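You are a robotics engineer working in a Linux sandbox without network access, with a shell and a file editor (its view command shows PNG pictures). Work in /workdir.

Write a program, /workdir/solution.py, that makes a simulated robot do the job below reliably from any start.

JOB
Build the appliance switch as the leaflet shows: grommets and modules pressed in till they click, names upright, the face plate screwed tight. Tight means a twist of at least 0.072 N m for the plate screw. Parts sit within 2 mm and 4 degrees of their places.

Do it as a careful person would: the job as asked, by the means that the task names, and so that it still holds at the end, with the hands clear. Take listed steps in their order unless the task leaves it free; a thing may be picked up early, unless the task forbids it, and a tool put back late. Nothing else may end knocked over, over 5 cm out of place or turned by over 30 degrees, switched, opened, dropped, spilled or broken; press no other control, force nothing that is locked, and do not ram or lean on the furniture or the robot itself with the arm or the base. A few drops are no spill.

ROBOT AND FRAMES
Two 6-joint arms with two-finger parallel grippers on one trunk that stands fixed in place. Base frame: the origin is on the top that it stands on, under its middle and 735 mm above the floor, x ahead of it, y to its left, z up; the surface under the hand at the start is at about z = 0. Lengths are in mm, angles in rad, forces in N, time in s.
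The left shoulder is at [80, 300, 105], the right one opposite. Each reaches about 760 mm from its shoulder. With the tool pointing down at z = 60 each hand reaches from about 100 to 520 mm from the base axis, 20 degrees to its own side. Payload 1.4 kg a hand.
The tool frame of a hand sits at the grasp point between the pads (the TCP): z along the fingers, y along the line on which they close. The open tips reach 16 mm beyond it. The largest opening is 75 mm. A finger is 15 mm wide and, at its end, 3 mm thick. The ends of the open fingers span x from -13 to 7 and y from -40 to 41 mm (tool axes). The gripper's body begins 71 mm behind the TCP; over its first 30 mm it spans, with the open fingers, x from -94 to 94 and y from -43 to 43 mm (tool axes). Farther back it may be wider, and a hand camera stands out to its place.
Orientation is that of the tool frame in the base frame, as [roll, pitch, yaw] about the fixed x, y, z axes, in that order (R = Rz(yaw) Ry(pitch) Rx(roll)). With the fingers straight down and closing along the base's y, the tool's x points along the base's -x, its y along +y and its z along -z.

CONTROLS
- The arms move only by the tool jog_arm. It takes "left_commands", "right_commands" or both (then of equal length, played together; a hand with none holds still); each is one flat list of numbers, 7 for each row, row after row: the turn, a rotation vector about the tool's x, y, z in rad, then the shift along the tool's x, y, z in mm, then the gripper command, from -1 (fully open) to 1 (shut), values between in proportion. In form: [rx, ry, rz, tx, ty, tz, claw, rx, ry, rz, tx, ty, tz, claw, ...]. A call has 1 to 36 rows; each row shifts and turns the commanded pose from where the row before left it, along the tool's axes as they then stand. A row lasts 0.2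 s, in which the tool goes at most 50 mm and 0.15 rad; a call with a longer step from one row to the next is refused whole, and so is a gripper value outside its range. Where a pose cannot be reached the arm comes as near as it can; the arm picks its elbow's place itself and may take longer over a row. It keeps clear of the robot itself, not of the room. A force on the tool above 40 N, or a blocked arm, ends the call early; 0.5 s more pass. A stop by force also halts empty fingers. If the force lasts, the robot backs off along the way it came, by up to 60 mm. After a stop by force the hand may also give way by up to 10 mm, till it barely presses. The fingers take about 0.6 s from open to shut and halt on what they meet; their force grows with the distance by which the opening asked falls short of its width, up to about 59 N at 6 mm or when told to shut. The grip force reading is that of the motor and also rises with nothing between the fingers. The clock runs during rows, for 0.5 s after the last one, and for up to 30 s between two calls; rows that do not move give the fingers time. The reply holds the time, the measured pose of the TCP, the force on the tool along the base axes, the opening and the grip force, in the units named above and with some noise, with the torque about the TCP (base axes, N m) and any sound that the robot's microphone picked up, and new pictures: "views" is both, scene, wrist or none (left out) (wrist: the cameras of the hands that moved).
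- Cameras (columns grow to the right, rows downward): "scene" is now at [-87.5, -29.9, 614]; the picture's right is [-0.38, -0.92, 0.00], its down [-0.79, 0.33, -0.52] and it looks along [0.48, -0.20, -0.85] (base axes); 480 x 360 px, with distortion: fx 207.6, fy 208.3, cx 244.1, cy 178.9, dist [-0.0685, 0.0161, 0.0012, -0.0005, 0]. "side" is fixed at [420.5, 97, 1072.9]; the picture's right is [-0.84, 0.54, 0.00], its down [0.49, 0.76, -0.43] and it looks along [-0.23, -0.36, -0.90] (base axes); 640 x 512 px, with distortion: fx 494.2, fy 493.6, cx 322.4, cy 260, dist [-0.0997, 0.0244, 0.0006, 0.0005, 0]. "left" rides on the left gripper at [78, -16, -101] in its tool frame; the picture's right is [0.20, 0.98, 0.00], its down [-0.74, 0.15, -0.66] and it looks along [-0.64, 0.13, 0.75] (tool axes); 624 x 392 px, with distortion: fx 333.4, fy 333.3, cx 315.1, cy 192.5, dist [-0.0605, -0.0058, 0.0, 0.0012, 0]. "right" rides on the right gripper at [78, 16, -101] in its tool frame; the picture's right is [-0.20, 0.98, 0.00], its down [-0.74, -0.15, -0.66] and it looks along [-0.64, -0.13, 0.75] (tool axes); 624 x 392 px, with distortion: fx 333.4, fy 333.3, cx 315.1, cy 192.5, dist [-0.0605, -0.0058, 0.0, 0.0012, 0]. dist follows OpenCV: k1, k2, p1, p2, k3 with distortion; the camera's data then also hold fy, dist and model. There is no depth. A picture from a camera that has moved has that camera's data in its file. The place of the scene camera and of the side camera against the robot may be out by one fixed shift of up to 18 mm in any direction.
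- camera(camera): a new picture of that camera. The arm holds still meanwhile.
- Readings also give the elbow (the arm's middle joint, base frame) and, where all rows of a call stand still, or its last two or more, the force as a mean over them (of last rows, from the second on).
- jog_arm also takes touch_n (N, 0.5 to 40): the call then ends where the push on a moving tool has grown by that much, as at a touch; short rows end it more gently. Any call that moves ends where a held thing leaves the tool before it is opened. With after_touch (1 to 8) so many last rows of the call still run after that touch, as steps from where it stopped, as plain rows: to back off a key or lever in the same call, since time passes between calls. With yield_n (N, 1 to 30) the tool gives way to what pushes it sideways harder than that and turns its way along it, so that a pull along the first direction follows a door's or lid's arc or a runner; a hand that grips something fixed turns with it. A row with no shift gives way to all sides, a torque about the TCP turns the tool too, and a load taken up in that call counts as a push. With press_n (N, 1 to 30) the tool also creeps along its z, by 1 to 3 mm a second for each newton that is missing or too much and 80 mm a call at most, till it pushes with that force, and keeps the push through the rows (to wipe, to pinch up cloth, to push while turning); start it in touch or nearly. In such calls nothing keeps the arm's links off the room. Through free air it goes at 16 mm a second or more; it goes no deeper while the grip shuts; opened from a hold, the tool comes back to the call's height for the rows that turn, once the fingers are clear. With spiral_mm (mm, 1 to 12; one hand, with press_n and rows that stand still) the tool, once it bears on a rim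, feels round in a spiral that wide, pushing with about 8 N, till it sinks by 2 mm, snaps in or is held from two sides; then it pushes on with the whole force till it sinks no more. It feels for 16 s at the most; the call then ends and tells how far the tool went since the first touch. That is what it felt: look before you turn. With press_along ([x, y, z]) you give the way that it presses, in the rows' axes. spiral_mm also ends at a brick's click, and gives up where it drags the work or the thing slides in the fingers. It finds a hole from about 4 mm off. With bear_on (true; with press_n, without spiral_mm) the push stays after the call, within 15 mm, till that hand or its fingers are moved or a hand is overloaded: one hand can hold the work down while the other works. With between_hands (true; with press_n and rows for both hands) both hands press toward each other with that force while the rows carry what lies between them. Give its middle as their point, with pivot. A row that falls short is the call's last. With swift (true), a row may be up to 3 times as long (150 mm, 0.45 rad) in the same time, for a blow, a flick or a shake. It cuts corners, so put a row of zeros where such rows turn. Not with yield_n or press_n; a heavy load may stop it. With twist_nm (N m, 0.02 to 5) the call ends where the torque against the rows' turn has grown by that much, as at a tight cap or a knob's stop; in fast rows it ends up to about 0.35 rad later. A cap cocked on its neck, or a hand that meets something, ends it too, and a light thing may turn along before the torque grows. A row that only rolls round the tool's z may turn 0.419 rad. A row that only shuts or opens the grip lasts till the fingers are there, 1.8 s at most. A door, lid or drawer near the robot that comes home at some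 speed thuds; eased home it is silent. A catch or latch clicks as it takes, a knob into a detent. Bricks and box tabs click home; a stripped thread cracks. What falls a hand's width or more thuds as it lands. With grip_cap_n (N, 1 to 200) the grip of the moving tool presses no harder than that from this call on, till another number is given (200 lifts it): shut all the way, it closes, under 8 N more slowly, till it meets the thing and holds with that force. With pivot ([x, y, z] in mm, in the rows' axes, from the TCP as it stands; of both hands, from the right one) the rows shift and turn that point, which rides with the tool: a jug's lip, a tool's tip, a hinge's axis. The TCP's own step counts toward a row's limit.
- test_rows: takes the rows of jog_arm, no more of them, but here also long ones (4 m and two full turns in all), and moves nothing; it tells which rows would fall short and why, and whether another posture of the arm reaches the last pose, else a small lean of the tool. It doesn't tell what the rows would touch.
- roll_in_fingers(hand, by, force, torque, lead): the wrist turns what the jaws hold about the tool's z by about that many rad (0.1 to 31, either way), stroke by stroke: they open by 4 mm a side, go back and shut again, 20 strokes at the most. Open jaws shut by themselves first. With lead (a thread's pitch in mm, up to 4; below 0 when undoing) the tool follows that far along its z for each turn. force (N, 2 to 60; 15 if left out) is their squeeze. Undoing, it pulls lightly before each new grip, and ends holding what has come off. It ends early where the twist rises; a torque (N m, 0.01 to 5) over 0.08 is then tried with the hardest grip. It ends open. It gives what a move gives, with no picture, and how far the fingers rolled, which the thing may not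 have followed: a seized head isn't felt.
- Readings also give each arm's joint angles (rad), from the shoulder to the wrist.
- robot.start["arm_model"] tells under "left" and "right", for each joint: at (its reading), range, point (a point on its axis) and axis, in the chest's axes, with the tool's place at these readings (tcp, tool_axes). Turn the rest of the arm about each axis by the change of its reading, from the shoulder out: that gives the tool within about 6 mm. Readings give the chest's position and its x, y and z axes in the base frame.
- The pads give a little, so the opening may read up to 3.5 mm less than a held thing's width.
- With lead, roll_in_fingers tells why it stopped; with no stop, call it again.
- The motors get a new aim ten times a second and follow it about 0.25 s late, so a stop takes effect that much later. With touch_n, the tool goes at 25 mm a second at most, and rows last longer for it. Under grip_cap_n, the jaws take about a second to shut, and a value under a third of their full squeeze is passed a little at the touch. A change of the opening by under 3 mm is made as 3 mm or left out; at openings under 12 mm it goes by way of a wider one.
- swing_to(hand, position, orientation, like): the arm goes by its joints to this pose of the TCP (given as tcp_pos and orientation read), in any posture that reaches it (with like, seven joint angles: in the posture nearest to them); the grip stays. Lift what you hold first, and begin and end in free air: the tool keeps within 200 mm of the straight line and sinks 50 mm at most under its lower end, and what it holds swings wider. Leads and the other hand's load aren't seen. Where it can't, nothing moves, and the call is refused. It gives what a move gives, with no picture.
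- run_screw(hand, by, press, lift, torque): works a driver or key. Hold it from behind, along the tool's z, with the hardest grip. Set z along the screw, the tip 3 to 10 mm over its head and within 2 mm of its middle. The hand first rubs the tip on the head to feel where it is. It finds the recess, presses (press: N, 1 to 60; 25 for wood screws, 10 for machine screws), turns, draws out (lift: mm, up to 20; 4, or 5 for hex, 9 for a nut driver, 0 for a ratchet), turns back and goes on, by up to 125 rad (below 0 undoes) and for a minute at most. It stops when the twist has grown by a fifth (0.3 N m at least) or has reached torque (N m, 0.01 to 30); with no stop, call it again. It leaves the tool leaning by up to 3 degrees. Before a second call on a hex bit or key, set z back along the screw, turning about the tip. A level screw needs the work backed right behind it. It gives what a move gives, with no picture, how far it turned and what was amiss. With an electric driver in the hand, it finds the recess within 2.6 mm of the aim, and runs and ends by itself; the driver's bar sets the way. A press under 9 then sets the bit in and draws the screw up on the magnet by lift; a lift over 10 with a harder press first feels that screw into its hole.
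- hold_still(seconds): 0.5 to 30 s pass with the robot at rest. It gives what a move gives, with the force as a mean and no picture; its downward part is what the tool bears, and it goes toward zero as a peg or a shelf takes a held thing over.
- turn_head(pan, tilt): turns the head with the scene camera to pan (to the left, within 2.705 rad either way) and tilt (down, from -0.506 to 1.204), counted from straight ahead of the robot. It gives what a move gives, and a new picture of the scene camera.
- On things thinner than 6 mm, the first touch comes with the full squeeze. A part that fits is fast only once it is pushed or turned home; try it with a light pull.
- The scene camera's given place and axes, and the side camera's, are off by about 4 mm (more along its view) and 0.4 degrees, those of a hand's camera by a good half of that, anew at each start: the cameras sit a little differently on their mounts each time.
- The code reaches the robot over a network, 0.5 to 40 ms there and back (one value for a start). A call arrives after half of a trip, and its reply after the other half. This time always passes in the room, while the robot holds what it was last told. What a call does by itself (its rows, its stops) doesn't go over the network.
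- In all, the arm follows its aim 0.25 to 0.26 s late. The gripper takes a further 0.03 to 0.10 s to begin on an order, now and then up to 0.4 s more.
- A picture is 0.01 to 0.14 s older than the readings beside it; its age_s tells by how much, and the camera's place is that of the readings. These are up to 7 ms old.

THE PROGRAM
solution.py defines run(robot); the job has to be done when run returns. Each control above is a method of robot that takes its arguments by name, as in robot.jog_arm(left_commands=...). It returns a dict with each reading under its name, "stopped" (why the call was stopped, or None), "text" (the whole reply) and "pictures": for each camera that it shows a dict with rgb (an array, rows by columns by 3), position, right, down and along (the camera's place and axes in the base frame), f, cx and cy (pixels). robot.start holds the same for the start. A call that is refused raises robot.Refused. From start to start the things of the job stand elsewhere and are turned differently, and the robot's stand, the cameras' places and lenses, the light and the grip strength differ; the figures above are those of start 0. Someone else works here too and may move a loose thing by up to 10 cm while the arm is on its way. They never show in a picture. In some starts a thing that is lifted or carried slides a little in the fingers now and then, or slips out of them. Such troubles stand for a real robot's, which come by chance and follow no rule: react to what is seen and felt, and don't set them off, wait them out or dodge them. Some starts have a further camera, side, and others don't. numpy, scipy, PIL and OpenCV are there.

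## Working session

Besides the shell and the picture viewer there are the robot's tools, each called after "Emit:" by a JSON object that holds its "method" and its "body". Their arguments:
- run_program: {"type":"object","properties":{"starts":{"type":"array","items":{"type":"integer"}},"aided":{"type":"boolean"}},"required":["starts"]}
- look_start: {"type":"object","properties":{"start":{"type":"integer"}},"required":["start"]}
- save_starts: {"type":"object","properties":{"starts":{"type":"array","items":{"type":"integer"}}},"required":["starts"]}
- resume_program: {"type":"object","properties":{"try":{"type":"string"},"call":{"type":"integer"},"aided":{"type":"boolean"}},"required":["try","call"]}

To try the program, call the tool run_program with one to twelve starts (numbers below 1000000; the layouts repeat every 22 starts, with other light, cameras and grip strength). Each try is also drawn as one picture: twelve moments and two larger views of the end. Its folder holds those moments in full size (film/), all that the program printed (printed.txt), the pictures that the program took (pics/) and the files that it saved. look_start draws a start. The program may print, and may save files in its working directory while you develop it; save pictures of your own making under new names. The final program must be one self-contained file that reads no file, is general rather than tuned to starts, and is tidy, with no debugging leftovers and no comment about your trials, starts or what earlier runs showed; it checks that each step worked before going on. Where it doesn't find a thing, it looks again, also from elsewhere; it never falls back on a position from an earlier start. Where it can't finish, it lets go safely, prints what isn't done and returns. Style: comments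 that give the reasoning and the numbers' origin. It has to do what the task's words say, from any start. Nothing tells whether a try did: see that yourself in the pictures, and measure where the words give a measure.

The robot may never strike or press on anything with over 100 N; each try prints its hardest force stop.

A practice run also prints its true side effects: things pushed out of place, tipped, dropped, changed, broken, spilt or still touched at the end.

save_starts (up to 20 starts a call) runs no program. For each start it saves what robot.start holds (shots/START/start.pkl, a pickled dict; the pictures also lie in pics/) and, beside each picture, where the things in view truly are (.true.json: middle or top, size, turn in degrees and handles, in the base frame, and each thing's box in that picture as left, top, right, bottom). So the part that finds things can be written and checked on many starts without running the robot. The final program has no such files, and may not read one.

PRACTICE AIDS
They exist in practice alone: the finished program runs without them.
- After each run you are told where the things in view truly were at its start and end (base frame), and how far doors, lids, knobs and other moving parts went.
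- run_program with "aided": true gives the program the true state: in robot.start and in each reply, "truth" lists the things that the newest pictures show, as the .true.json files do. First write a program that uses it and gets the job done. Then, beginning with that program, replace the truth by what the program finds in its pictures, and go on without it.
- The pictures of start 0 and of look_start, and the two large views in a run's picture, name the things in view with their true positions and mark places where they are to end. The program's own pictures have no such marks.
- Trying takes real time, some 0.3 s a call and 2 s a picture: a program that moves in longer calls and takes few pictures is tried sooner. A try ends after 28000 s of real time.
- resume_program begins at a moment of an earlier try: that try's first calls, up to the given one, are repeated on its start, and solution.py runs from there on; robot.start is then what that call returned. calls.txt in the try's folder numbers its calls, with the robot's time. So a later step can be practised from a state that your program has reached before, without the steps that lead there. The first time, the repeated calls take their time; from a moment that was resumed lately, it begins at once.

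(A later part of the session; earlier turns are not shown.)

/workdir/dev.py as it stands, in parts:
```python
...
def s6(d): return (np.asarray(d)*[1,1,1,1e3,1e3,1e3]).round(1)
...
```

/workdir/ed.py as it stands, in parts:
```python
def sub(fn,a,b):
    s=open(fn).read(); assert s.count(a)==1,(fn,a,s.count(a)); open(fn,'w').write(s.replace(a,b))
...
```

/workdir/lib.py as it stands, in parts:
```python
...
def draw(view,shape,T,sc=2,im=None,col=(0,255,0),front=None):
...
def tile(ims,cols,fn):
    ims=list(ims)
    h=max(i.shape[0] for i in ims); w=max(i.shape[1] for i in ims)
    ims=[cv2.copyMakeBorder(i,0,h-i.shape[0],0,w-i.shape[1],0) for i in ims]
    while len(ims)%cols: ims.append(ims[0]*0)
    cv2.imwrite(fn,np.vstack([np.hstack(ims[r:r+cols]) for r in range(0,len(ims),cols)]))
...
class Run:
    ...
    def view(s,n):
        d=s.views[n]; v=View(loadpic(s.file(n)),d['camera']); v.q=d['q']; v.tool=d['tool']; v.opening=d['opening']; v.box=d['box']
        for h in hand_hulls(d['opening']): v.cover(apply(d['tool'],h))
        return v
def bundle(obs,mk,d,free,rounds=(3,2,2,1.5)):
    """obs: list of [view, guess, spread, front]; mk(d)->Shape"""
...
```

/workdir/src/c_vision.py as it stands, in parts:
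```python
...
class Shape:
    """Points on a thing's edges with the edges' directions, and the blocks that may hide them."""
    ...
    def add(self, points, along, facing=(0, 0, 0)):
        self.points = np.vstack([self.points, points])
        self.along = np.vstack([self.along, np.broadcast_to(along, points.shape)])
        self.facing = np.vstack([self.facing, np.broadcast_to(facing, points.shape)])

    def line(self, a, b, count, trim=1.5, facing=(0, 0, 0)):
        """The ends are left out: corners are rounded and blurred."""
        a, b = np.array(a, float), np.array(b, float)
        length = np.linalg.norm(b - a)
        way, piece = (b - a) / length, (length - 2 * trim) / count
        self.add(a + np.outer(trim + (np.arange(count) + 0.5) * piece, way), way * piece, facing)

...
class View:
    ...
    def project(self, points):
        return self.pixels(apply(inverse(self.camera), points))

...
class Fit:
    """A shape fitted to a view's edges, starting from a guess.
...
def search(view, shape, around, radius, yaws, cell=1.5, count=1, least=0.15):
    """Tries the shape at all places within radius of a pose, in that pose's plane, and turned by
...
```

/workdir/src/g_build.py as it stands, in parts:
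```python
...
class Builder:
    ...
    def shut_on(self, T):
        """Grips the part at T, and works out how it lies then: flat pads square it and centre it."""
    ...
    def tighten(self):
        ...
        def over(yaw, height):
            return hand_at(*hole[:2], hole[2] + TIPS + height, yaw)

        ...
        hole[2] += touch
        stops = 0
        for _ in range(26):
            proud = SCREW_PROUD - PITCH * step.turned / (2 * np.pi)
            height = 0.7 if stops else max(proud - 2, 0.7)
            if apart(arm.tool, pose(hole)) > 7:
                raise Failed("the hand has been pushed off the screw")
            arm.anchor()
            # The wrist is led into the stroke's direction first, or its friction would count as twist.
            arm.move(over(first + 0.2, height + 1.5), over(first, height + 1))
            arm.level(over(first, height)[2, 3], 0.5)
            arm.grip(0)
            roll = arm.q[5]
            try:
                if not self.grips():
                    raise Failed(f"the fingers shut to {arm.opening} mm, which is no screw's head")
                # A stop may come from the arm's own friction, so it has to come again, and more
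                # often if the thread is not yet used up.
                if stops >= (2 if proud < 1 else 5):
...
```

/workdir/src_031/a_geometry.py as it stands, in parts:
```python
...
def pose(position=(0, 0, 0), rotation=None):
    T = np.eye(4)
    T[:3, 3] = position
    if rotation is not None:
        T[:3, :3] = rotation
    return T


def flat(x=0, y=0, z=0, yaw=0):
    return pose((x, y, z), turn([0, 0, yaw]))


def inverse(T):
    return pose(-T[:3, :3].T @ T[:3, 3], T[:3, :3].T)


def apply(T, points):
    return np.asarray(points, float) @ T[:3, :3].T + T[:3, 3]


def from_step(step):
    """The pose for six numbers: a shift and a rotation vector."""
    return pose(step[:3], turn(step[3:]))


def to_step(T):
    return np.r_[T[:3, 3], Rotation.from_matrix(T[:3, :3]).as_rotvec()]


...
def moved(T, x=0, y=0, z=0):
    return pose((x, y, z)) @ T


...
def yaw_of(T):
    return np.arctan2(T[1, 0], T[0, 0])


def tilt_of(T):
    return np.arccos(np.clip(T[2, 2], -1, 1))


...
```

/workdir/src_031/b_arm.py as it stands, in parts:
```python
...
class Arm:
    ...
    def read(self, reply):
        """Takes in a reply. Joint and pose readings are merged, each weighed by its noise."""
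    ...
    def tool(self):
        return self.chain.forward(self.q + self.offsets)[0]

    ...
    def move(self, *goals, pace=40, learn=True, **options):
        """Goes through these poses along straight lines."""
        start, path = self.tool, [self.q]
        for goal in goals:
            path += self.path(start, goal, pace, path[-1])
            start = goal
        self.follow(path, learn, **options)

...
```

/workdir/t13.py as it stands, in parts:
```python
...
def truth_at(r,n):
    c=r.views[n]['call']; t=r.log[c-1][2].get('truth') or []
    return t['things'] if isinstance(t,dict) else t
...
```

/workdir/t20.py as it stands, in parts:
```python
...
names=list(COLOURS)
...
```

```bash
cd /workdir && cat lib.py t13.py t61.py t64.py dev.py dev2.py mk.sh ed.py; ls runs | tail -30
```

```text
import glob as _g
for _f in sorted(_g.glob('/workdir/src/[a-z]_*.py')): exec(compile(open(_f).read(),_f,'exec'))
import pickle,time,json
np.set_printoptions(suppress=True,precision=2,linewidth=200)
def draw(view,shape,T,sc=2,im=None,col=(0,255,0),front=None):
    if im is None:
        im=(view.image[:,:,::-1]*255).astype(np.uint8).copy(); im[view.free==0]=im[view.free==0]//2+np.array([60,0,0],np.uint8)
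        im=cv2.resize(im,None,fx=sc,fy=sc,interpolation=cv2.INTER_CUBIC)
    if shape is None: return im
    i=view.visible(shape,T,front)
    a=view.project(apply(T,shape.points[i]+shape.along[i]*.3));b=view.project(apply(T,shape.points[i]-shape.along[i]*.3))
    for p,q in zip(a,b): cv2.line(im,tuple((((p+.5)*sc-.5)*16).astype(int)),tuple((((q+.5)*sc-.5)*16).astype(int)),col,1,cv2.LINE_AA,4)
    return im
def tile(ims,cols,fn):
    ims=list(ims)
    h=max(i.shape[0] for i in ims); w=max(i.shape[1] for i in ims)
    ims=[cv2.copyMakeBorder(i,0,h-i.shape[0],0,w-i.shape[1],0) for i in ims]
    while len(ims)%cols: ims.append(ims[0]*0)
    cv2.imwrite(fn,np.vstack([np.hstack(ims[r:r+cols]) for r in range(0,len(ims),cols)]))
class Fake:
    def __init__(s,start): s.start=start; s.pic=start['pictures']['right']
    def camera(s,camera): return {'pictures':{'right':s.pic}}
import glob,os
from geo import loadpic
class Run:
    def __init__(s,d):
        s.d=d if '/' in d else sorted(glob.glob(f'/workdir/runs/{d}*'))[-1]; s.__dict__.update(pickle.load(open(s.d+'/log.pkl','rb')))
    def file(s,n):
        v=s.views[n]; fs=[f for f in sorted(glob.glob(f"{s.d}/pics/*_{v['side']}.png"),key=lambda f:int(os.path.basename(f).split('_')[0])) ]
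        return fs[v['k']-1+len(fs)-max(w['k'] for w in s.views if w['side']==v['side'])]
    def view(s,n):
        d=s.views[n]; v=View(loadpic(s.file(n)),d['camera']); v.q=d['q']; v.tool=d['tool']; v.opening=d['opening']; v.box=d['box']
        for h in hand_hulls(d['opening']): v.cover(apply(d['tool'],h))
        return v
def bundle(obs,mk,d,free,rounds=(3,2,2,1.5)):
    """obs: list of [view, guess, spread, front]; mk(d)->Shape"""
    d=dict(d); Ts=[o[1] for o in obs]
    for reach in rounds:
        sh=mk(d); ms=[]
        for o,T in zip(obs,Ts):
            i=o[0].visible(sh,T,o[3]); ms.append((i,*o[0].edges(apply(T,sh.points[i]),sh.along[i]@T[:3,:3].T,reach)))
        for it in range(3):
            sh=mk(d); shs=[mk({**d,k:d[k]+.01}) for k in free]; nf=len(free); N=nf+6*len(obs); A=1e-3*np.eye(N); b=np.zeros(N); rs=[]
            for k,(o,T,(i,n,m,c)) in enumerate(zip(obs,Ts,ms)):
                f=lambda T,P:((o[0].project(apply(T,P[i]))-m)*n).sum(1)
                r=f(T,sh.points); J=np.zeros((len(r),nf+6)); ix=np.r_[:nf,nf+6*k:nf+6*k+6]
                for a,s2 in enumerate(shs): J[:,a]=(f(T,s2.points)-r)/.01
                for a,e in enumerate([.01]*3+[1e-4]*3): J[:,nf+a]=(f(T@from_step(np.eye(6)[a]*e),sh.points)-r)/e
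                w=np.clip((c-.015)/.08,0,1)/(1+(r/(.2*reach))**2)/.16; A[np.ix_(ix,ix)]+=J.T@(J*w[:,None]); b[ix]+=J.T@(w*r); rs.append((i,r))
                p=1/np.square(o[2]); A[ix[nf:],ix[nf:]]+=p; b[ix[nf:]]+=p*to_step(inverse(o[1])@T)
            x=-np.linalg.solve(A,b)
            for a,k in enumerate(free): d[k]+=x[a]
            Ts=[T@from_step(x[nf+6*k:nf+6*k+6]) for k,T in enumerate(Ts)]
    print({k:round(float(d[k]),2) for k in free},'median miss',np.median(abs(np.concatenate([r for i,r in rs]))).round(2))
    return d,Ts
def sheet(obs,Ts,sh,fn,sc,size,cols,n):
    ims=[]
    for o,T in list(zip(obs,Ts))[::max(1,len(obs)//n)][:n]:
        im=draw(o[0],sh,T,sc,front=o[3]); c=o[0].project(apply(T,sh.points)).mean(0)*sc; ims.append(cv2.getRectSubPix(im,size,(round(c[0]),round(c[1]))))
    tile(ims,cols,fn)
def s6(d): return (np.asarray(d)*[1,1,1,1e3,1e3,1e3]).round(1)
from lib import *
import sys
def truth_at(r,n):
    c=r.views[n]['call']; t=r.log[c-1][2].get('truth') or []
    return t['things'] if isinstance(t,dict) else t
NM={'oven':'oven','hob':'hob','hood':'hood','boiling':'tap','fridge':'fridge','freezer':'freezer','dishwasher':'dishes','wine':'wine'}
if __name__=='__main__':
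  out=[]
  for d in sorted(glob.glob('runs/024_start*'))+sorted(glob.glob('runs/023_start*')):
    r=Run(d)
    for n in range(8,min(len(r.views),125)):
        tt=[x for x in truth_at(r,n) if 'switch module' in x['name'] and x['foot_top_z'][0]<2]
        if not tt or (n>17 and n%2): continue
        v=r.view(n); sh=v.box@inverse(flat(355,-295))
        for x in tt:
            T=sh@flat(*x['centre'][:2],0,np.radians(x['yaw']+90))
            px=v.project(apply(T,(0,0,28)))
            if not v.is_free(px[None])[0]: continue
            if np.linalg.norm(v.camera[:3,3]-T[:3,3])>420: continue
            f=MODULES.fit(v,T)
            if f.match<.8 or f.shown<.6: continue
            c=rocker_colour(v,f.pose)
            if c is None: continue
            high=BEZEL[1]
            faces=[np.median(v.colours(apply(f.pose,[(xx+dx,y,high+z) for dx in(-1.5,1.5) for y in(-5,0,5)])),0) for xx,z in((-9,1.5),(1,3))]
            ends=[v.colours(apply(f.pose,[(xx,y,high) for y in range(-9,10,3)])) for xx in(-16.5,17)]
            out.append((d,n,NM[x['name'].split()[0]],c,faces,ends,np.linalg.norm(v.camera[:3,3]-T[:3,3])))
    print(d,len(out),flush=True)
  pickle.dump(out,open('col.pkl','wb'))
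import pickle,glob,sys,re,numpy as np
np.set_printoptions(suppress=True,precision=1,linewidth=200)
def tr(r):
    t=r.get('truth') or []
    return t['things'] if isinstance(t,dict) else t
for d in sorted(glob.glob(sys.argv[1])):
    L=pickle.load(open(d+'/log.pkl','rb'))['log']; lim=int(sys.argv[2]) if len(sys.argv)>2 else 12
    txt=open(d+'/notes.txt').read().split('\n'); cur=None; out={}
    for l in txt:
        m=re.search(r'== (.*) call',l)
        if m: cur=m[1]; continue
        if cur not in('left screw','right screw'): continue
        m=re.match(r'\[(\d+) v(\d+) \d+s\]\s+(see_entry|feel_plate|line_up|enter|find_held|shut_on) (.*)',l)
        if not m: continue
        T=tr(L[int(m[1])-1][2]); y=-234 if cur[0]=='l' else -355
        s=[x for x in T if x['name']=='plate screw' and abs(x['centre'][1]-y)<20 and x['centre'][0]<400]
        p=[x for x in T if x['name']=='face plate']
        a=f"{np.array(s[0]['centre'])} t{s[0]['tilt']}" if s else ''
        if m[3]=='line_up': out.setdefault(cur,[]).append('\n   L '+re.sub(r'\s+',' ',m[4])[:75])
        elif m[3]=='see_entry': out.setdefault(cur,[]).append('| '+' '.join(m[4].strip('[] ').split()[:3])+' '+a)
        elif m[3]=='enter': out[cur].append('RIM'+m[4].split()[-1][0])
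        else: out.setdefault(cur,[]).append('\n  '+m[3]+' '+re.sub(r'\s+',' ',m[4])[:60])
    for k,v in out.items():
        s=' '.join(v).split('\n'); print(d,k,sum(x.startswith('   L') for x in s),'plate',p and p[0]['centre'],p and p[0]['yaw'],'\n'.join(s[:lim]))
from t13 import *
import re
def brass(v):
    a=np.log(cv2.GaussianBlur(v.image,(0,0),0.6)+0.02); return (a[...,0]+a[...,1])/2-a[...,2], a.mean(2)
if __name__=='__main__':
  ims=[];ims2=[]
  for d in sorted(glob.glob('runs/034*')):
    r=Run(d); txt=open(r.d+'/notes.txt').read()
    if '== right screw' not in txt: continue
    txt=txt[txt.index('== right screw'):]
    n=int(re.search(r'v(\d+) \d+s\]\s+find_held',txt)[1])
    v=r.view(n); c=v.project(apply(v.tool,(3,0,19))).round().astype(int); sc=6
    sl=np.s_[c[1]-24:c[1]+42,c[0]-16:c[0]+16]
    a=v.image[sl]; a=a/np.percentile(a,98)
    ims.append(cv2.resize((np.clip(a,0,1)[:,:,::-1]**.7*255).astype(np.uint8),None,fx=sc,fy=sc,interpolation=cv2.INTER_CUBIC))
    y,l=brass(v); y=y[sl]; print(d,np.percentile(y,[10,25,50,80,90]))
    ims2.append(cv2.cvtColor(cv2.resize((np.clip(y*300,0,255)).astype(np.uint8),None,fx=sc,fy=sc,interpolation=cv2.INTER_CUBIC),cv2.COLOR_GRAY2BGR))
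  tile(ims+ims2,len(ims),'v/a.png')


# ---- development wrapper
import pickle,time,traceback,builtins,sys,os
np.set_printoptions(suppress=True,precision=2,linewidth=200)
LOG=[];VIEWS=[];MOVES=[]
class Rec:
    def __init__(s,r): s._r=r; s.start=r.start; s.Refused=r.Refused; s.n=0; s.npic={}
    def __getattr__(s,name):
        f=getattr(s._r,name)
        def call(**kw):
            s.n+=1; rep=f(**kw)
            for k in rep.get('pictures',{}): s.npic[k]=s.npic.get(k,0)+1
            LOG.append((name,{k:v for k,v in kw.items() if 'commands' not in k},{k:v for k,v in rep.items() if k not in('pictures','text')})); return rep
        return call
_look=Eye.look
def look(s,*a,**k):
    v=_look(s,*a,**k); v.n=len(VIEWS)
    VIEWS.append(dict(side=s.arm.side,call=s.arm.robot.n,k=s.arm.robot.npic[s.arm.side],camera=v.camera,tool=s.arm.tool,q=s.arm.q,opening=s.arm.opening,box=s.box)); return v
Eye.look=look
_send=Arm.send
def send(s,aims,**k):
    q0=s.q; a0=s.aim
    try: _send(s,aims,**k)
    finally: MOVES.append((s.robot.n,q0,a0,s.aim,s.q,s.sag.copy(),len(aims)))
Arm.send=send
def s6(d): return (np.asarray(d)*[1,1,1,1e3,1e3,1e3]).round(1)
T0=time.time()
def note(*a):
    t=next((r['time'] for n,k,r in LOG[::-1] if 'time' in r),0)
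    NOTES.write(f'[{len(LOG)} v{len(VIEWS)-1} {t:.0f}s] '+' '.join(f'{x:.2f}' if isinstance(x,float) else str(x) for x in a)+'\n'); NOTES.flush()
_run=run
def run(robot):
    global NOTES
    NOTES=open('notes.txt','w')
    try: _run(Rec(robot))
    except Exception: print(traceback.format_exc()[-1500:]); note(traceback.format_exc())
    finally: pickle.dump(dict(log=LOG,views=VIEWS,moves=MOVES,real=(T0,time.time()),start={k:v for k,v in robot.start.items() if k!='pictures'}),open('log.pkl','wb'))

# ---- tracing
def things(name=''):
    t=next((r['truth'] for n,k,r in LOG[::-1] if r.get('truth')),[]); t=t['things'] if isinstance(t,dict) else t
    return [x for x in t if name in x['name']]
def trace(cls,name,fmt=None):
    f=getattr(cls,name)
    def g(s,*a,**k):
        try: r=f(s,*a,**k)
        except Failed as e:
            if not getattr(e,'told',0): note('  !!',name,str(e)[:150]); e.told=1
            raise
        if fmt:
            m=fmt(s,r,*a,**k)
            if m is not None: note(' ',name,*m)
        return r
    setattr(cls,name,g)
FITS=[]
_fi=Fit.__init__
def fi(s,view,shape,guess,*a,**k): _fi(s,view,shape,guess,*a,**k); s.guess=guess; FITS.append(s); del FITS[:-8]
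Fit.__init__=fi
def fs(f): return (f'{f.match:.2f}/{f.shown:.1f}',s6(gap(f.pose,f.guess)))
def bestfit(n): return fs(max(FITS[-n:],key=lambda f:f.match))
trace(Table,'confirm',lambda s,r,t,v,rad:(t.kind.name,*bestfit(2),t.colours[-1] if t.colours else ''))
trace(Table,'survey',lambda s,r:[f'\n      {t.kind.name} {t.pose[:3,3].round()} {np.degrees(yaw_of(t.pose)):.0f} m{t.match:.2f} '+(f'{min(COLOURS,key=t.unlike)} {min(map(t.unlike,COLOURS)):.2f} n{len(t.colours)}' if t.colours else '') for t in s.things])
trace(Eye,'calibrate',lambda s,r:('off',s.arm.offsets*1e3,'box',s6(to_step(s.box)),'mount',s6(to_step(inverse(MOUNT)@s.mount)),len(s.sightings)))
trace(Eye,'find_box_again',lambda s,r,*a:(s6(to_step(s.box)),))
trace(Builder,'plan_grasp',lambda s,r,t:(t.pose[:3,3].round(),'yaw %.0f'%np.degrees(wrap(yaw_of(t.pose@r)+np.pi)),'z',(r[:3,2]).round(2),'aside %.0f'%apply(r,(0,0,TIPS))[0],'open %.0f'%(37.5*(1-s.arm.claw)),'room %.1f'%clearance(s.arm.outline(t.pose@r,37.5*(1-s.arm.claw)),s.table.obstacles(t))))
trace(Builder,'shut_on',lambda s,r,t:(s.arm.opening,s.arm.reply['right_grip_force'],'held',s.held[:3,3].round(1),'off',(inverse(s.arm.tool)@t)[1,3]))
_fh=Builder.fit_held; HM=[]
def fit_held(s,view,slide,spread):
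    r=_fh(s,view,slide,spread); HM.append(r[0])
    if spread[0]<.2: note('  held',f'{r[0]:.2f}',s6(to_step(inverse(s.held)@r[1])),s.arm.opening)
    return r
Builder.fit_held=fit_held
_sh=Builder.find_held
def find_held(s,view):
    h=s.held; HM.clear()
    try: _sh(s,view)
    except Failed as e: note('  !! find_held',str(e),np.round(sorted(HM)[-3:],2)); e.told=1; raise
    note('  find_held',f'{max(HM):.2f} n{len(HM)}',s6(to_step(inverse(h)@s.held)),s.arm.opening)
Builder.find_held=find_held
_sb=Builder.see_box
def see_box(s,view,part):
    FITS.clear(); VIEWS[-1].update(part=part,step=s.step.title); b=s.eye.box
    try: r=_sb(s,view,part)
    except Failed as e: note('  !! see_box',str(e),[round(float(f.match),2) for f in FITS]); e.told=1; raise
    note('  see_box',[round(float(f.match),2) for f in FITS],s6(gap(r,b))); return r
Builder.see_box=see_box
trace(Builder,'feel_plate',lambda s,r:(s.step.error,))
trace(Builder,'line_up',lambda s,r,*a:(s6(gap(s.part(),r)),'shift',s.step.shift))
trace(Builder,'see_entry',lambda s,r,**k:(s6(gap(s.part(),r)),) if (s.part()-r)[2,3]<3 else None)
trace(Builder,'enter',lambda s,r,e,d:('on the rim',d) if r is None else None)
trace(Builder,'press',lambda s,r,S,f:(s6(gap(s.arm.tool,S)),s.arm.heard,'F',max(x[2]['right_ft_force'][2] for x in LOG[-4:] if 'right_ft_force' in x[2])))
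trace(Builder,'sits',lambda s,r:(r,*(bestfit(5) if FITS and (s.step.kind in FLAT or not r) else ())))
trace(Arm,'send',lambda s,r,*a,**k:('heard',s.reply['heard']) if s.reply.get('heard','snap')!='snap' else ('stroke',s.opening,s.reply['right_grip_force'],'lag %.0f'%((s.aim-s.q-s.sag)[5]*1e3),s.tool[:3,3].round(1)) if 'twist_nm' in k else None)
for n in('pick','insert','pick_screw','tighten','put_back'): trace(Builder,n,lambda s,r,*a:('done',))
_persist=Builder.persist
STATES={}
def persist(s,step,adv,*a,**k):
    title=('tighten ' if adv.__name__!='advance' else '')+step.title
    if RESUME:
        if title==_title: GO[0]=1
        if GO[0]!=1: return
    def strip(t): return (t.kind.name,{k:v for k,v in t.__dict__.items() if k!='kind'})
    STATES[title]=pickle.dumps(dict(call=s.arm.robot.n+RESUME.get('call',0),arm={k:v for k,v in s.arm.__dict__.items() if k in('offsets','sag','claw','aim','ring')},eye={k:v for k,v in s.eye.__dict__.items() if k!='arm'},things=[strip(t) for t in s.table.things],slots=s.slots,layout=s.table.layout))
    pickle.dump(STATES,open('states.pkl','wb')); note('==',title,'call',s.arm.robot.n+RESUME.get('call',0)); _persist(s,step,adv,*a,**k)
    if RESUME and title==_last: GO[0]=2
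Builder.persist=persist
RESUME={}; GO=[0]
if os.path.exists('/workdir/resume.txt'):
    _d,_title,_last=(open('/workdir/resume.txt').read().strip().split('|')+[''])[:3]
    _S=pickle.load(open(f'/workdir/runs/{_d}/states.pkl','rb'))
    RESUME=pickle.loads(_S[_title] if _title in _S else _S['setting the '+_title])
    def prepare(s):
        s.arm.__dict__.update(RESUME['arm']); s.eye.__dict__.update(RESUME['eye']); s.slots=RESUME.get('slots',s.slots); s.table.layout=RESUME.get('layout',s.eye.box)
        K={k.name:k for k in globals().values() if isinstance(k,Kind)}
        for k,d in RESUME['things']: t=Thing(K[k],None); t.__dict__.update(d); s.table.things.append(t)
    Builder.prepare=prepare
trace(Table,'find_fallen',lambda s,r,k,l:('last',l[:3,3].round(),'->',None if r is None else (r.pose[:3,3].round(),round(np.degrees(yaw_of(r.pose))),round(np.degrees(tilt_of(r.pose)))),[(x['centre'],x['yaw'],x['tilt']) for x in things(k.name)]))
#!/bin/bash
cd /workdir; rm -f resume.txt; [ -n "$1" ] && echo "$1" > resume.txt
cat src/*.py dev.py dev2.py > solution.py; python3 -c "exec(open('/workdir/solution.py').read())" && python3 -m pyflakes <(cat src/*.py) 2>/dev/null; date
def sub(fn,a,b):
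    s=open(fn).read(); assert s.count(a)==1,(fn,a,s.count(a)); open(fn,'w').write(s.replace(a,b))
def between(fn,a,b,new):
    s=open(fn).read(); i=s.index(a); j=s.index(b,i) if b else len(s); open(fn,'w').write(s[:i]+new+s[j:])
A,B,C,D,E,F,G=('/workdir/src/'+n+'.py' for n in('a_geometry','b_arm','c_vision','d_shapes','e_eye','f_table','g_build'))
030_start50
030_start51
030_start52
030_start53
030_start54
030_start55
030_start58
030_start59
030_start63
030_start64
031_start59
032_start21
033_start66
033_start67
033_start68
033_start69
033_start70
033_start71
034_start72
034_start73
034_start74
034_start75
034_start76
034_start77
034_start78
034_start79
034_start80
034_start81
034_start82
034_start83
```

```bash
cd /workdir && python3 - <<'E'
from ed import *
sub(G,'''            # The wrist is led into the stroke's direction first, or its friction would count as twist.
            arm.move(over(first + 0.2, height + 1.5), over(first, height + 1))
''','''            # The hand wanders by millimetres as it rolls back, so it does that high over the plate,
            # and then a little forward, or the wrist's friction would count as twist.
            arm.move(moved(arm.tool, z=8), over(first + 0.2, height + 8), over(first, height + 6),
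                     over(first, height + 1))
''')
E
ls runs/034_start76; ls runs/034_start76/film | head -20; python3 t64.py
```

```text
calls.txt
film
film.png
log.pkl
notes.txt
pics
printed.txt
solution.py
states.pkl
00_0s.png
01_86s.png
02_186s.png
03_361s.png
04_684s.png
05_942s.png
06_1435s.png
07_1959s.png
08_2541s.png
09_2969s.png
10_3468s.png
11_3946s.png
runs/034_start72 [0.11 0.12 0.16 0.46 0.68]
runs/034_start73 [0.19 0.2  0.21 0.59 0.78]
runs/034_start74 [0.22 0.43 0.56 0.71 0.86]
runs/034_start75 [0.17 0.2  0.25 0.62 0.74]
runs/034_start77 [0.09 0.1  0.12 0.52 0.71]
runs/034_start78 [0.12 0.15 0.18 0.58 0.7 ]
runs/034_start79 [0.14 0.15 0.19 0.55 0.76]
runs/034_start81 [0.12 0.13 0.17 0.57 0.7 ]
runs/034_start82 [0.11 0.12 0.16 0.56 0.73]
runs/034_start83 [0.17 0.18 0.21 0.53 0.74]
```

View /workdir/start0/pics/000_side.png

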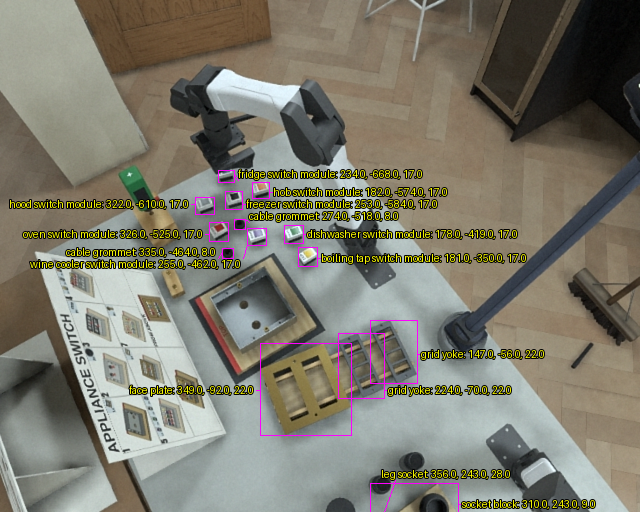

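View /workdir/v/a.png

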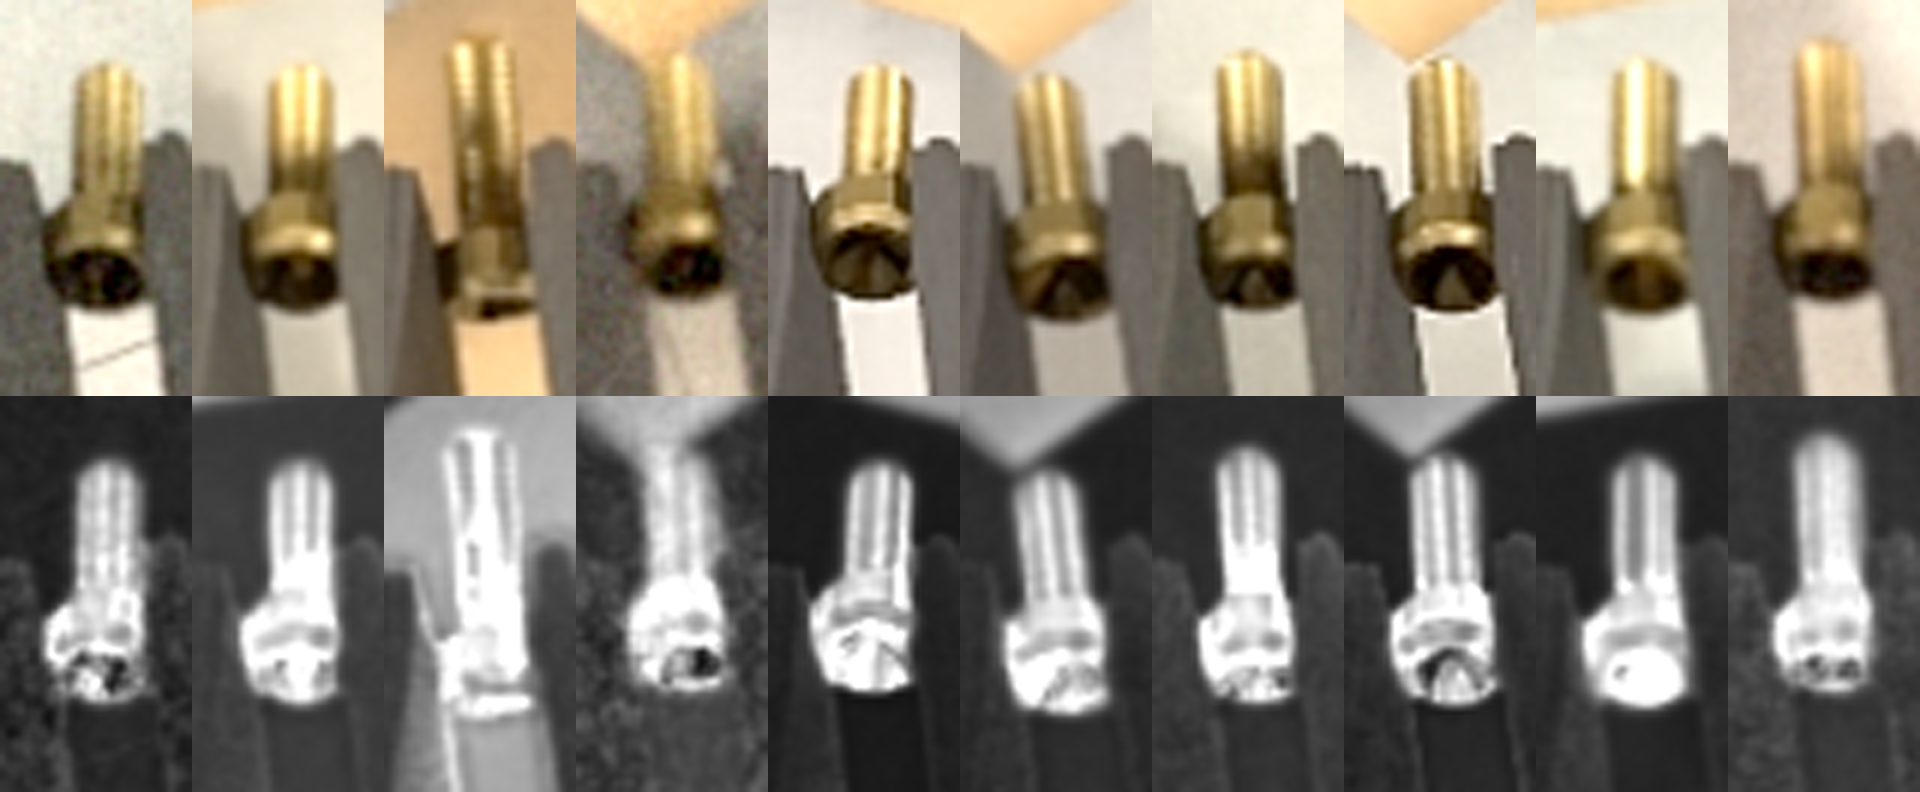

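```bash
cd /workdir && cat > t65.py <<'E'
from t13 import *
import re,copy
def brassy(view):
    colour=np.log(cv2.GaussianBlur(view.image,(0,0),0.6)+0.02)
    yellow=cv2.morphologyEx(colour[...,:2].mean(2)-colour[...,2],cv2.MORPH_CLOSE,np.ones((5,5),np.uint8))
    v=copy.copy(view); v.free=np.ones_like(view.free)
    v.image=np.dstack([np.clip(yellow-np.median(yellow[100:300,200:420]),0,0.4)+0.3]*3).astype(np.float32); return v
def mk(d):
    s=Shape()
    for side in(-1,1): s.line((d['r']*side,0,0),(d['r']*side,0,13),6,1)
    a=np.linspace(-.75,.75,7); out=np.c_[np.sin(a),np.cos(a),0*a]; al=np.cross([0,0,1],out)
    s.add(out*d['f'],al*.8); s.add(-out*d['R']+[0,0,d['h']],al*1.2)
    return s
def cases(g):
  for d in sorted(glob.glob(g)):
    r=Run(d); txt=open(r.d+'/notes.txt').read()
    for side in('left','right'):
        if f'== {side} screw' not in txt: continue
        t=txt[txt.index(f'== {side} screw'):]
        m=re.search(r'v(\d+) \d+s\]\s+shut_on.*held \[(.*?)\]',t); n=int(m[1])+1
        v=r.view(n); v0=r.view(n-1)
        # the screw stood upright at the grip
        h=inverse(v0.tool)@flat(yaw=yaw_of(v0.tool)+np.pi+np.pi/2); h[:3,3]=[float(x) for x in m[2].split()]
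        tr=[x for x in truth_at(r,n) if x['name']=='plate screw']; tr=min(tr,key=lambda x:np.linalg.norm(np.array(x['centre'])-v.tool[:3,3])) if tr else None
        yield d[-7:]+side[0],v,h,tr
if __name__=='__main__':
    d=dict(r=2.4,f=2.2,R=3.7,h=20); sh=mk(d); ims=[];ims2=[]
    for name,v,h,tr in cases('runs/034*'):
        b=brassy(v); pinch=pose((0,0,17.5)); S=Shape((sh,inverse(pinch)))
        fits=[Fit(b,S,v.tool@h@pinch@from_step(np.array([0,0,0,a,c,0.])),[.5,1,1,.1,.1,.01],(4,3,2,2)) for a in(0,-.15,.15,-.3,.3) for c in(0,-.1,.1)]
        f=max(fits,key=lambda f:f.match); T=f.pose@inverse(pinch)
        print(name,f'{f.match:.2f}',s6(to_step(inverse(v.tool@h@pinch)@f.pose)),'tilt %.1f'%np.degrees(tilt_of(T)),tr and tr['tilt'])
        c=v.project(apply(v.tool,(3,0,19))).round().astype(int); sc=5
        sl=np.s_[(c[1]-24)*sc:(c[1]+36)*sc,(c[0]-16)*sc:(c[0]+16)*sc]
        v.free[:]=1
        ims.append(draw(v,sh,T,sc)[sl]); ims2.append(draw(b,sh,T,sc)[sl])
    n=11; 
    while len(ims)%n: ims.append(ims[0]*0); ims2.append(ims[0]*0)
    tile(sum([ims[k:k+n]+ims2[k:k+n] for k in range(0,len(ims),n)],[]),n,'v/a.png')
E
python3 t65.py
```

```text
start72l 0.96 [  0.2   1.2  -1.2 -87.8 -37.4  -1. ] tilt 5.3 4
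start72r 0.88 [  0.1   0.5  -0.2 -99.  -30.1  -1. ] tilt 6.1 3
start73l 1.00 [  0.    0.4  -0.2 -84.9 -52.7  -0.9] tilt 5.4 4
start73r 0.96 [ -0.    0.4  -0.2 -82.1 -29.8  -0.7] tilt 4.3 4
start74l 0.58 [ -0.    0.3  -0.6 -81.4 -48.3   4. ] tilt 4.9 2
start74r 0.92 [ -0.2   1.1   0.1 -77.2 -47.2   2.8] tilt 3.9 3
start75l 0.96 [   0.1    0.5   -0.7 -104.2  -15.5   -5. ] tilt 5.7 1
start75r 0.73 [ 0.4  0.2  0.  67.2 14.  -0.7] tilt 4.2 0
start76l 1.00 [   0.     0.5   -0.8 -113.3  -50.1    1.8] tilt 7.6 4
start77l 0.96 [ -0.1   0.7  -0.2 -91.1 -25.1  -1.8] tilt 5.3 2
start77r 0.96 [  0.1   0.6  -0.  -64.3 -19.6  -1.6] tilt 3.8 3
start78l 1.00 [ -0.2   0.3  -0.2 -84.2 -12.7  -0.2] tilt 4.6 2
start78r 1.00 [  -0.1    0.2   -0.3 -113.2   57.6   -8.6] tilt 6.6 2
start79l 0.96 [  -0.     0.5   -0.7 -104.6  -67.7   10.3] tilt 6.4 6
start79r 0.96 [ -0.1  -0.1  -0.1 -82.3   9.9   0.3] tilt 5.9 1
start81l 0.92 [ -0.    0.6  -0.1 -69.1 -54.5  -1.4] tilt 4.6 3
start81r 0.85 [ -0.1   0.3   0.  -91.8   8.7  -0.6] tilt 4.8 2
start82l 0.88 [  -0.1    0.3   -1.  -126.9    7.4   -0.1] tilt 6.9 1
start82r 1.00 [ -0.    0.   -0.3 -66.1 -29.    0.6] tilt 3.9 4
start83l 0.92 [  -0.5    0.3   -0.9 -116.2   24.8   -5. ] tilt 7.8 1
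start83r 0.96 [  0.1   0.2  -0.3 -90.4   1.2  -0.2] tilt 5.2 2
```

View /workdir/v/a.png

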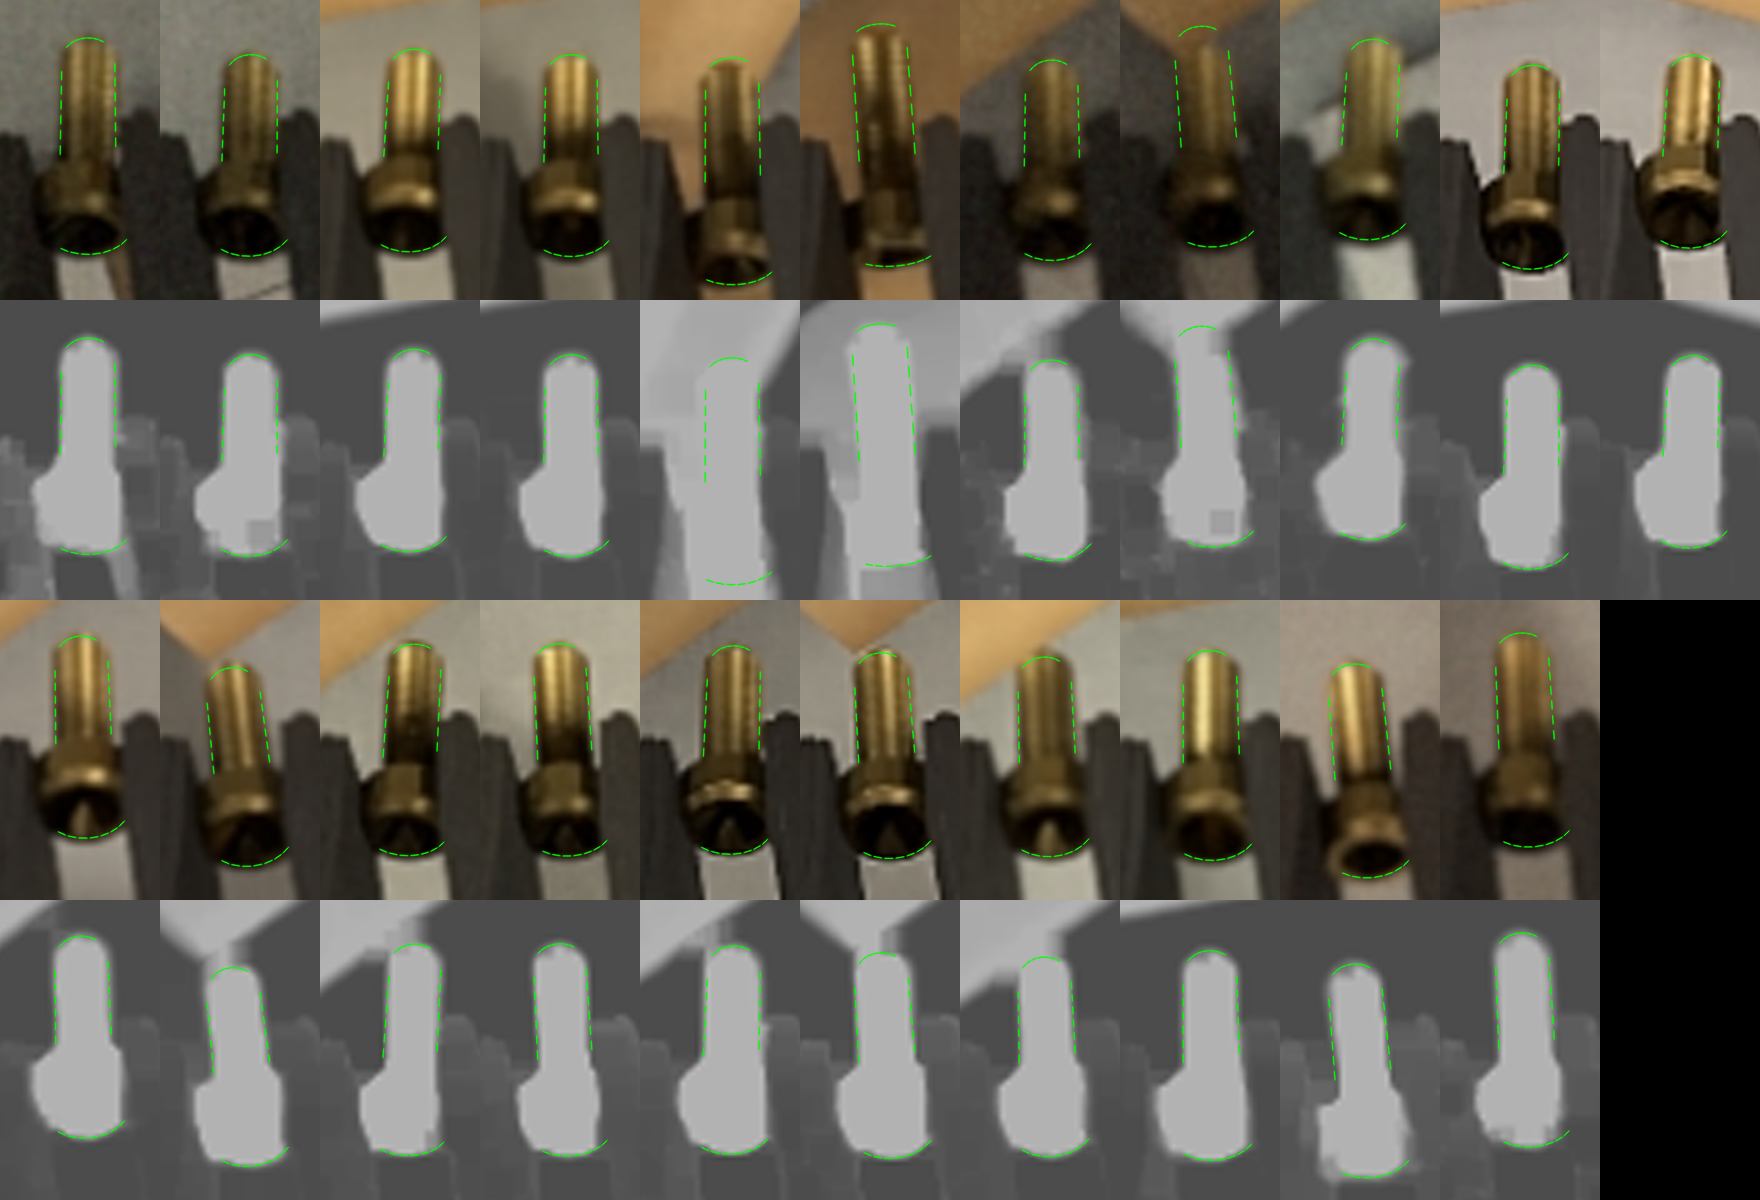

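```bash
cd /workdir && cat > t66.py <<'E'
from t65 import *
def mk(d):
    s=Shape()
    for side in(-1,1): s.line((d['r']*side,0,-17.5),(d['r']*side,0,13-17.5),6,1)
    a=np.linspace(-.7,.7,7); out=np.c_[np.sin(a),np.cos(a),0*a]; al=np.cross([0,0,1],out)
    s.add(out*d['f']+[0,0,d['z']-17.5],al*.8); s.add(-out*d['R']+[0,0,d['h']-17.5],al*1.2)
    return s
d=dict(r=2.4,f=2.2,R=3.4,h=20,z=0.5); obs=[]; pinch=pose((0,0,17.5)); names=[]
for name,v,h,tr in cases('runs/034*'):
    if name[-3:] in('74l','75r','74r'): continue
    b=brassy(v); sp=np.array([.3,.6,.6,.02,.1,.01])
    f=max([Fit(b,mk(d),v.tool@h@pinch@from_step(np.array([0,0,0,0,c,0.])),sp,(4,3,2,2)) for c in(0,-.1,.1)],key=lambda f:f.match)
    obs.append([b,v.tool@h@pinch@from_step(np.array([0,0,0,0,to_step(inverse(v.tool@h@pinch)@f.pose)[4],0.])),sp,None]); names.append((name,tr['tilt']))
d,Ts=bundle(obs,mk,d,['r','R','z'],(4,3,2,2))
for o,T,n in zip(obs,Ts,names):
    f=Fit(o[0],mk(d),T,[.5,1,1,.15,.1,.01],(4,3,2,2))
    print(n,f'{f.match:.2f}',s6(to_step(inverse(o[1])@f.pose)),'%.1f'%np.degrees(tilt_of(f.pose)))
E
python3 t66.py
```

```text
{'r': 2.42, 'R': 2.9, 'z': 0.62} median miss 0.13
('start72l', 4) 1.00 [ 0.2  1.  -0.6  4.4  3.5 -2.5] 2.9
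('start72r', 3) 0.96 [  0.1  -0.    0.2 -15.9   1.2  -1.5] 2.7
('start73l', 4) 1.00 [ 0.1  0.   0.3 -0.2 -1.6 -1.4] 3.7
('start73r', 4) 1.00 [-0.1  0.   0.3  3.8 -7.9 -0.6] 3.1
('start75l', 1) 1.00 [  0.   -0.1  -0.4 -21.9  -6.3   0.7] 1.6
('start76l', 4) 0.96 [ -0.    0.1  -0.3 -13.5 -18.9   0.1] 4.5
('start77l', 2) 0.96 [-0.1  0.3  0.3  0.  -4.1 -1.9] 1.8
('start77r', 3) 0.96 [ 0.2  0.2  0.5  9.8  4.3 -2.7] 1.5
('start78l', 2) 1.00 [-0.2 -0.3  0.3  1.4 -6.5  0.5] 1.3
('start78r', 2) 0.88 [ -0.   -0.5  -0.  -18.1  -3.1   0.5] 3.3
('start79l', 6) 0.92 [-0.  -0.  -0.3  0.1 -4.1  0.9] 4.8
('start79r', 1) 0.96 [-0.1 -0.5  0.4 17.  -1.8  1.3] 0.1
('start81l', 3) 0.96 [ 0.1  0.4  0.6 19.9 -1.  -2.4] 3.7
('start81r', 2) 0.85 [-0.2 -0.1  0.5 -8.7 -8.4 -0.8] 0.3
('start82l', 1) 0.81 [ -0.1  -0.4  -0.7 -34.5   5.4   2.4] 1.6
('start82r', 4) 1.00 [-0.1 -0.4  0.2 20.7 -5.7  1.9] 3.0
('start83l', 1) 0.92 [ -0.4  -0.2  -0.4  -2.1 -14.7   1.8] 2.1
('start83r', 2) 1.00 [-0.  -0.2  0.2  4.  -5.1  0.4] 1.1
```

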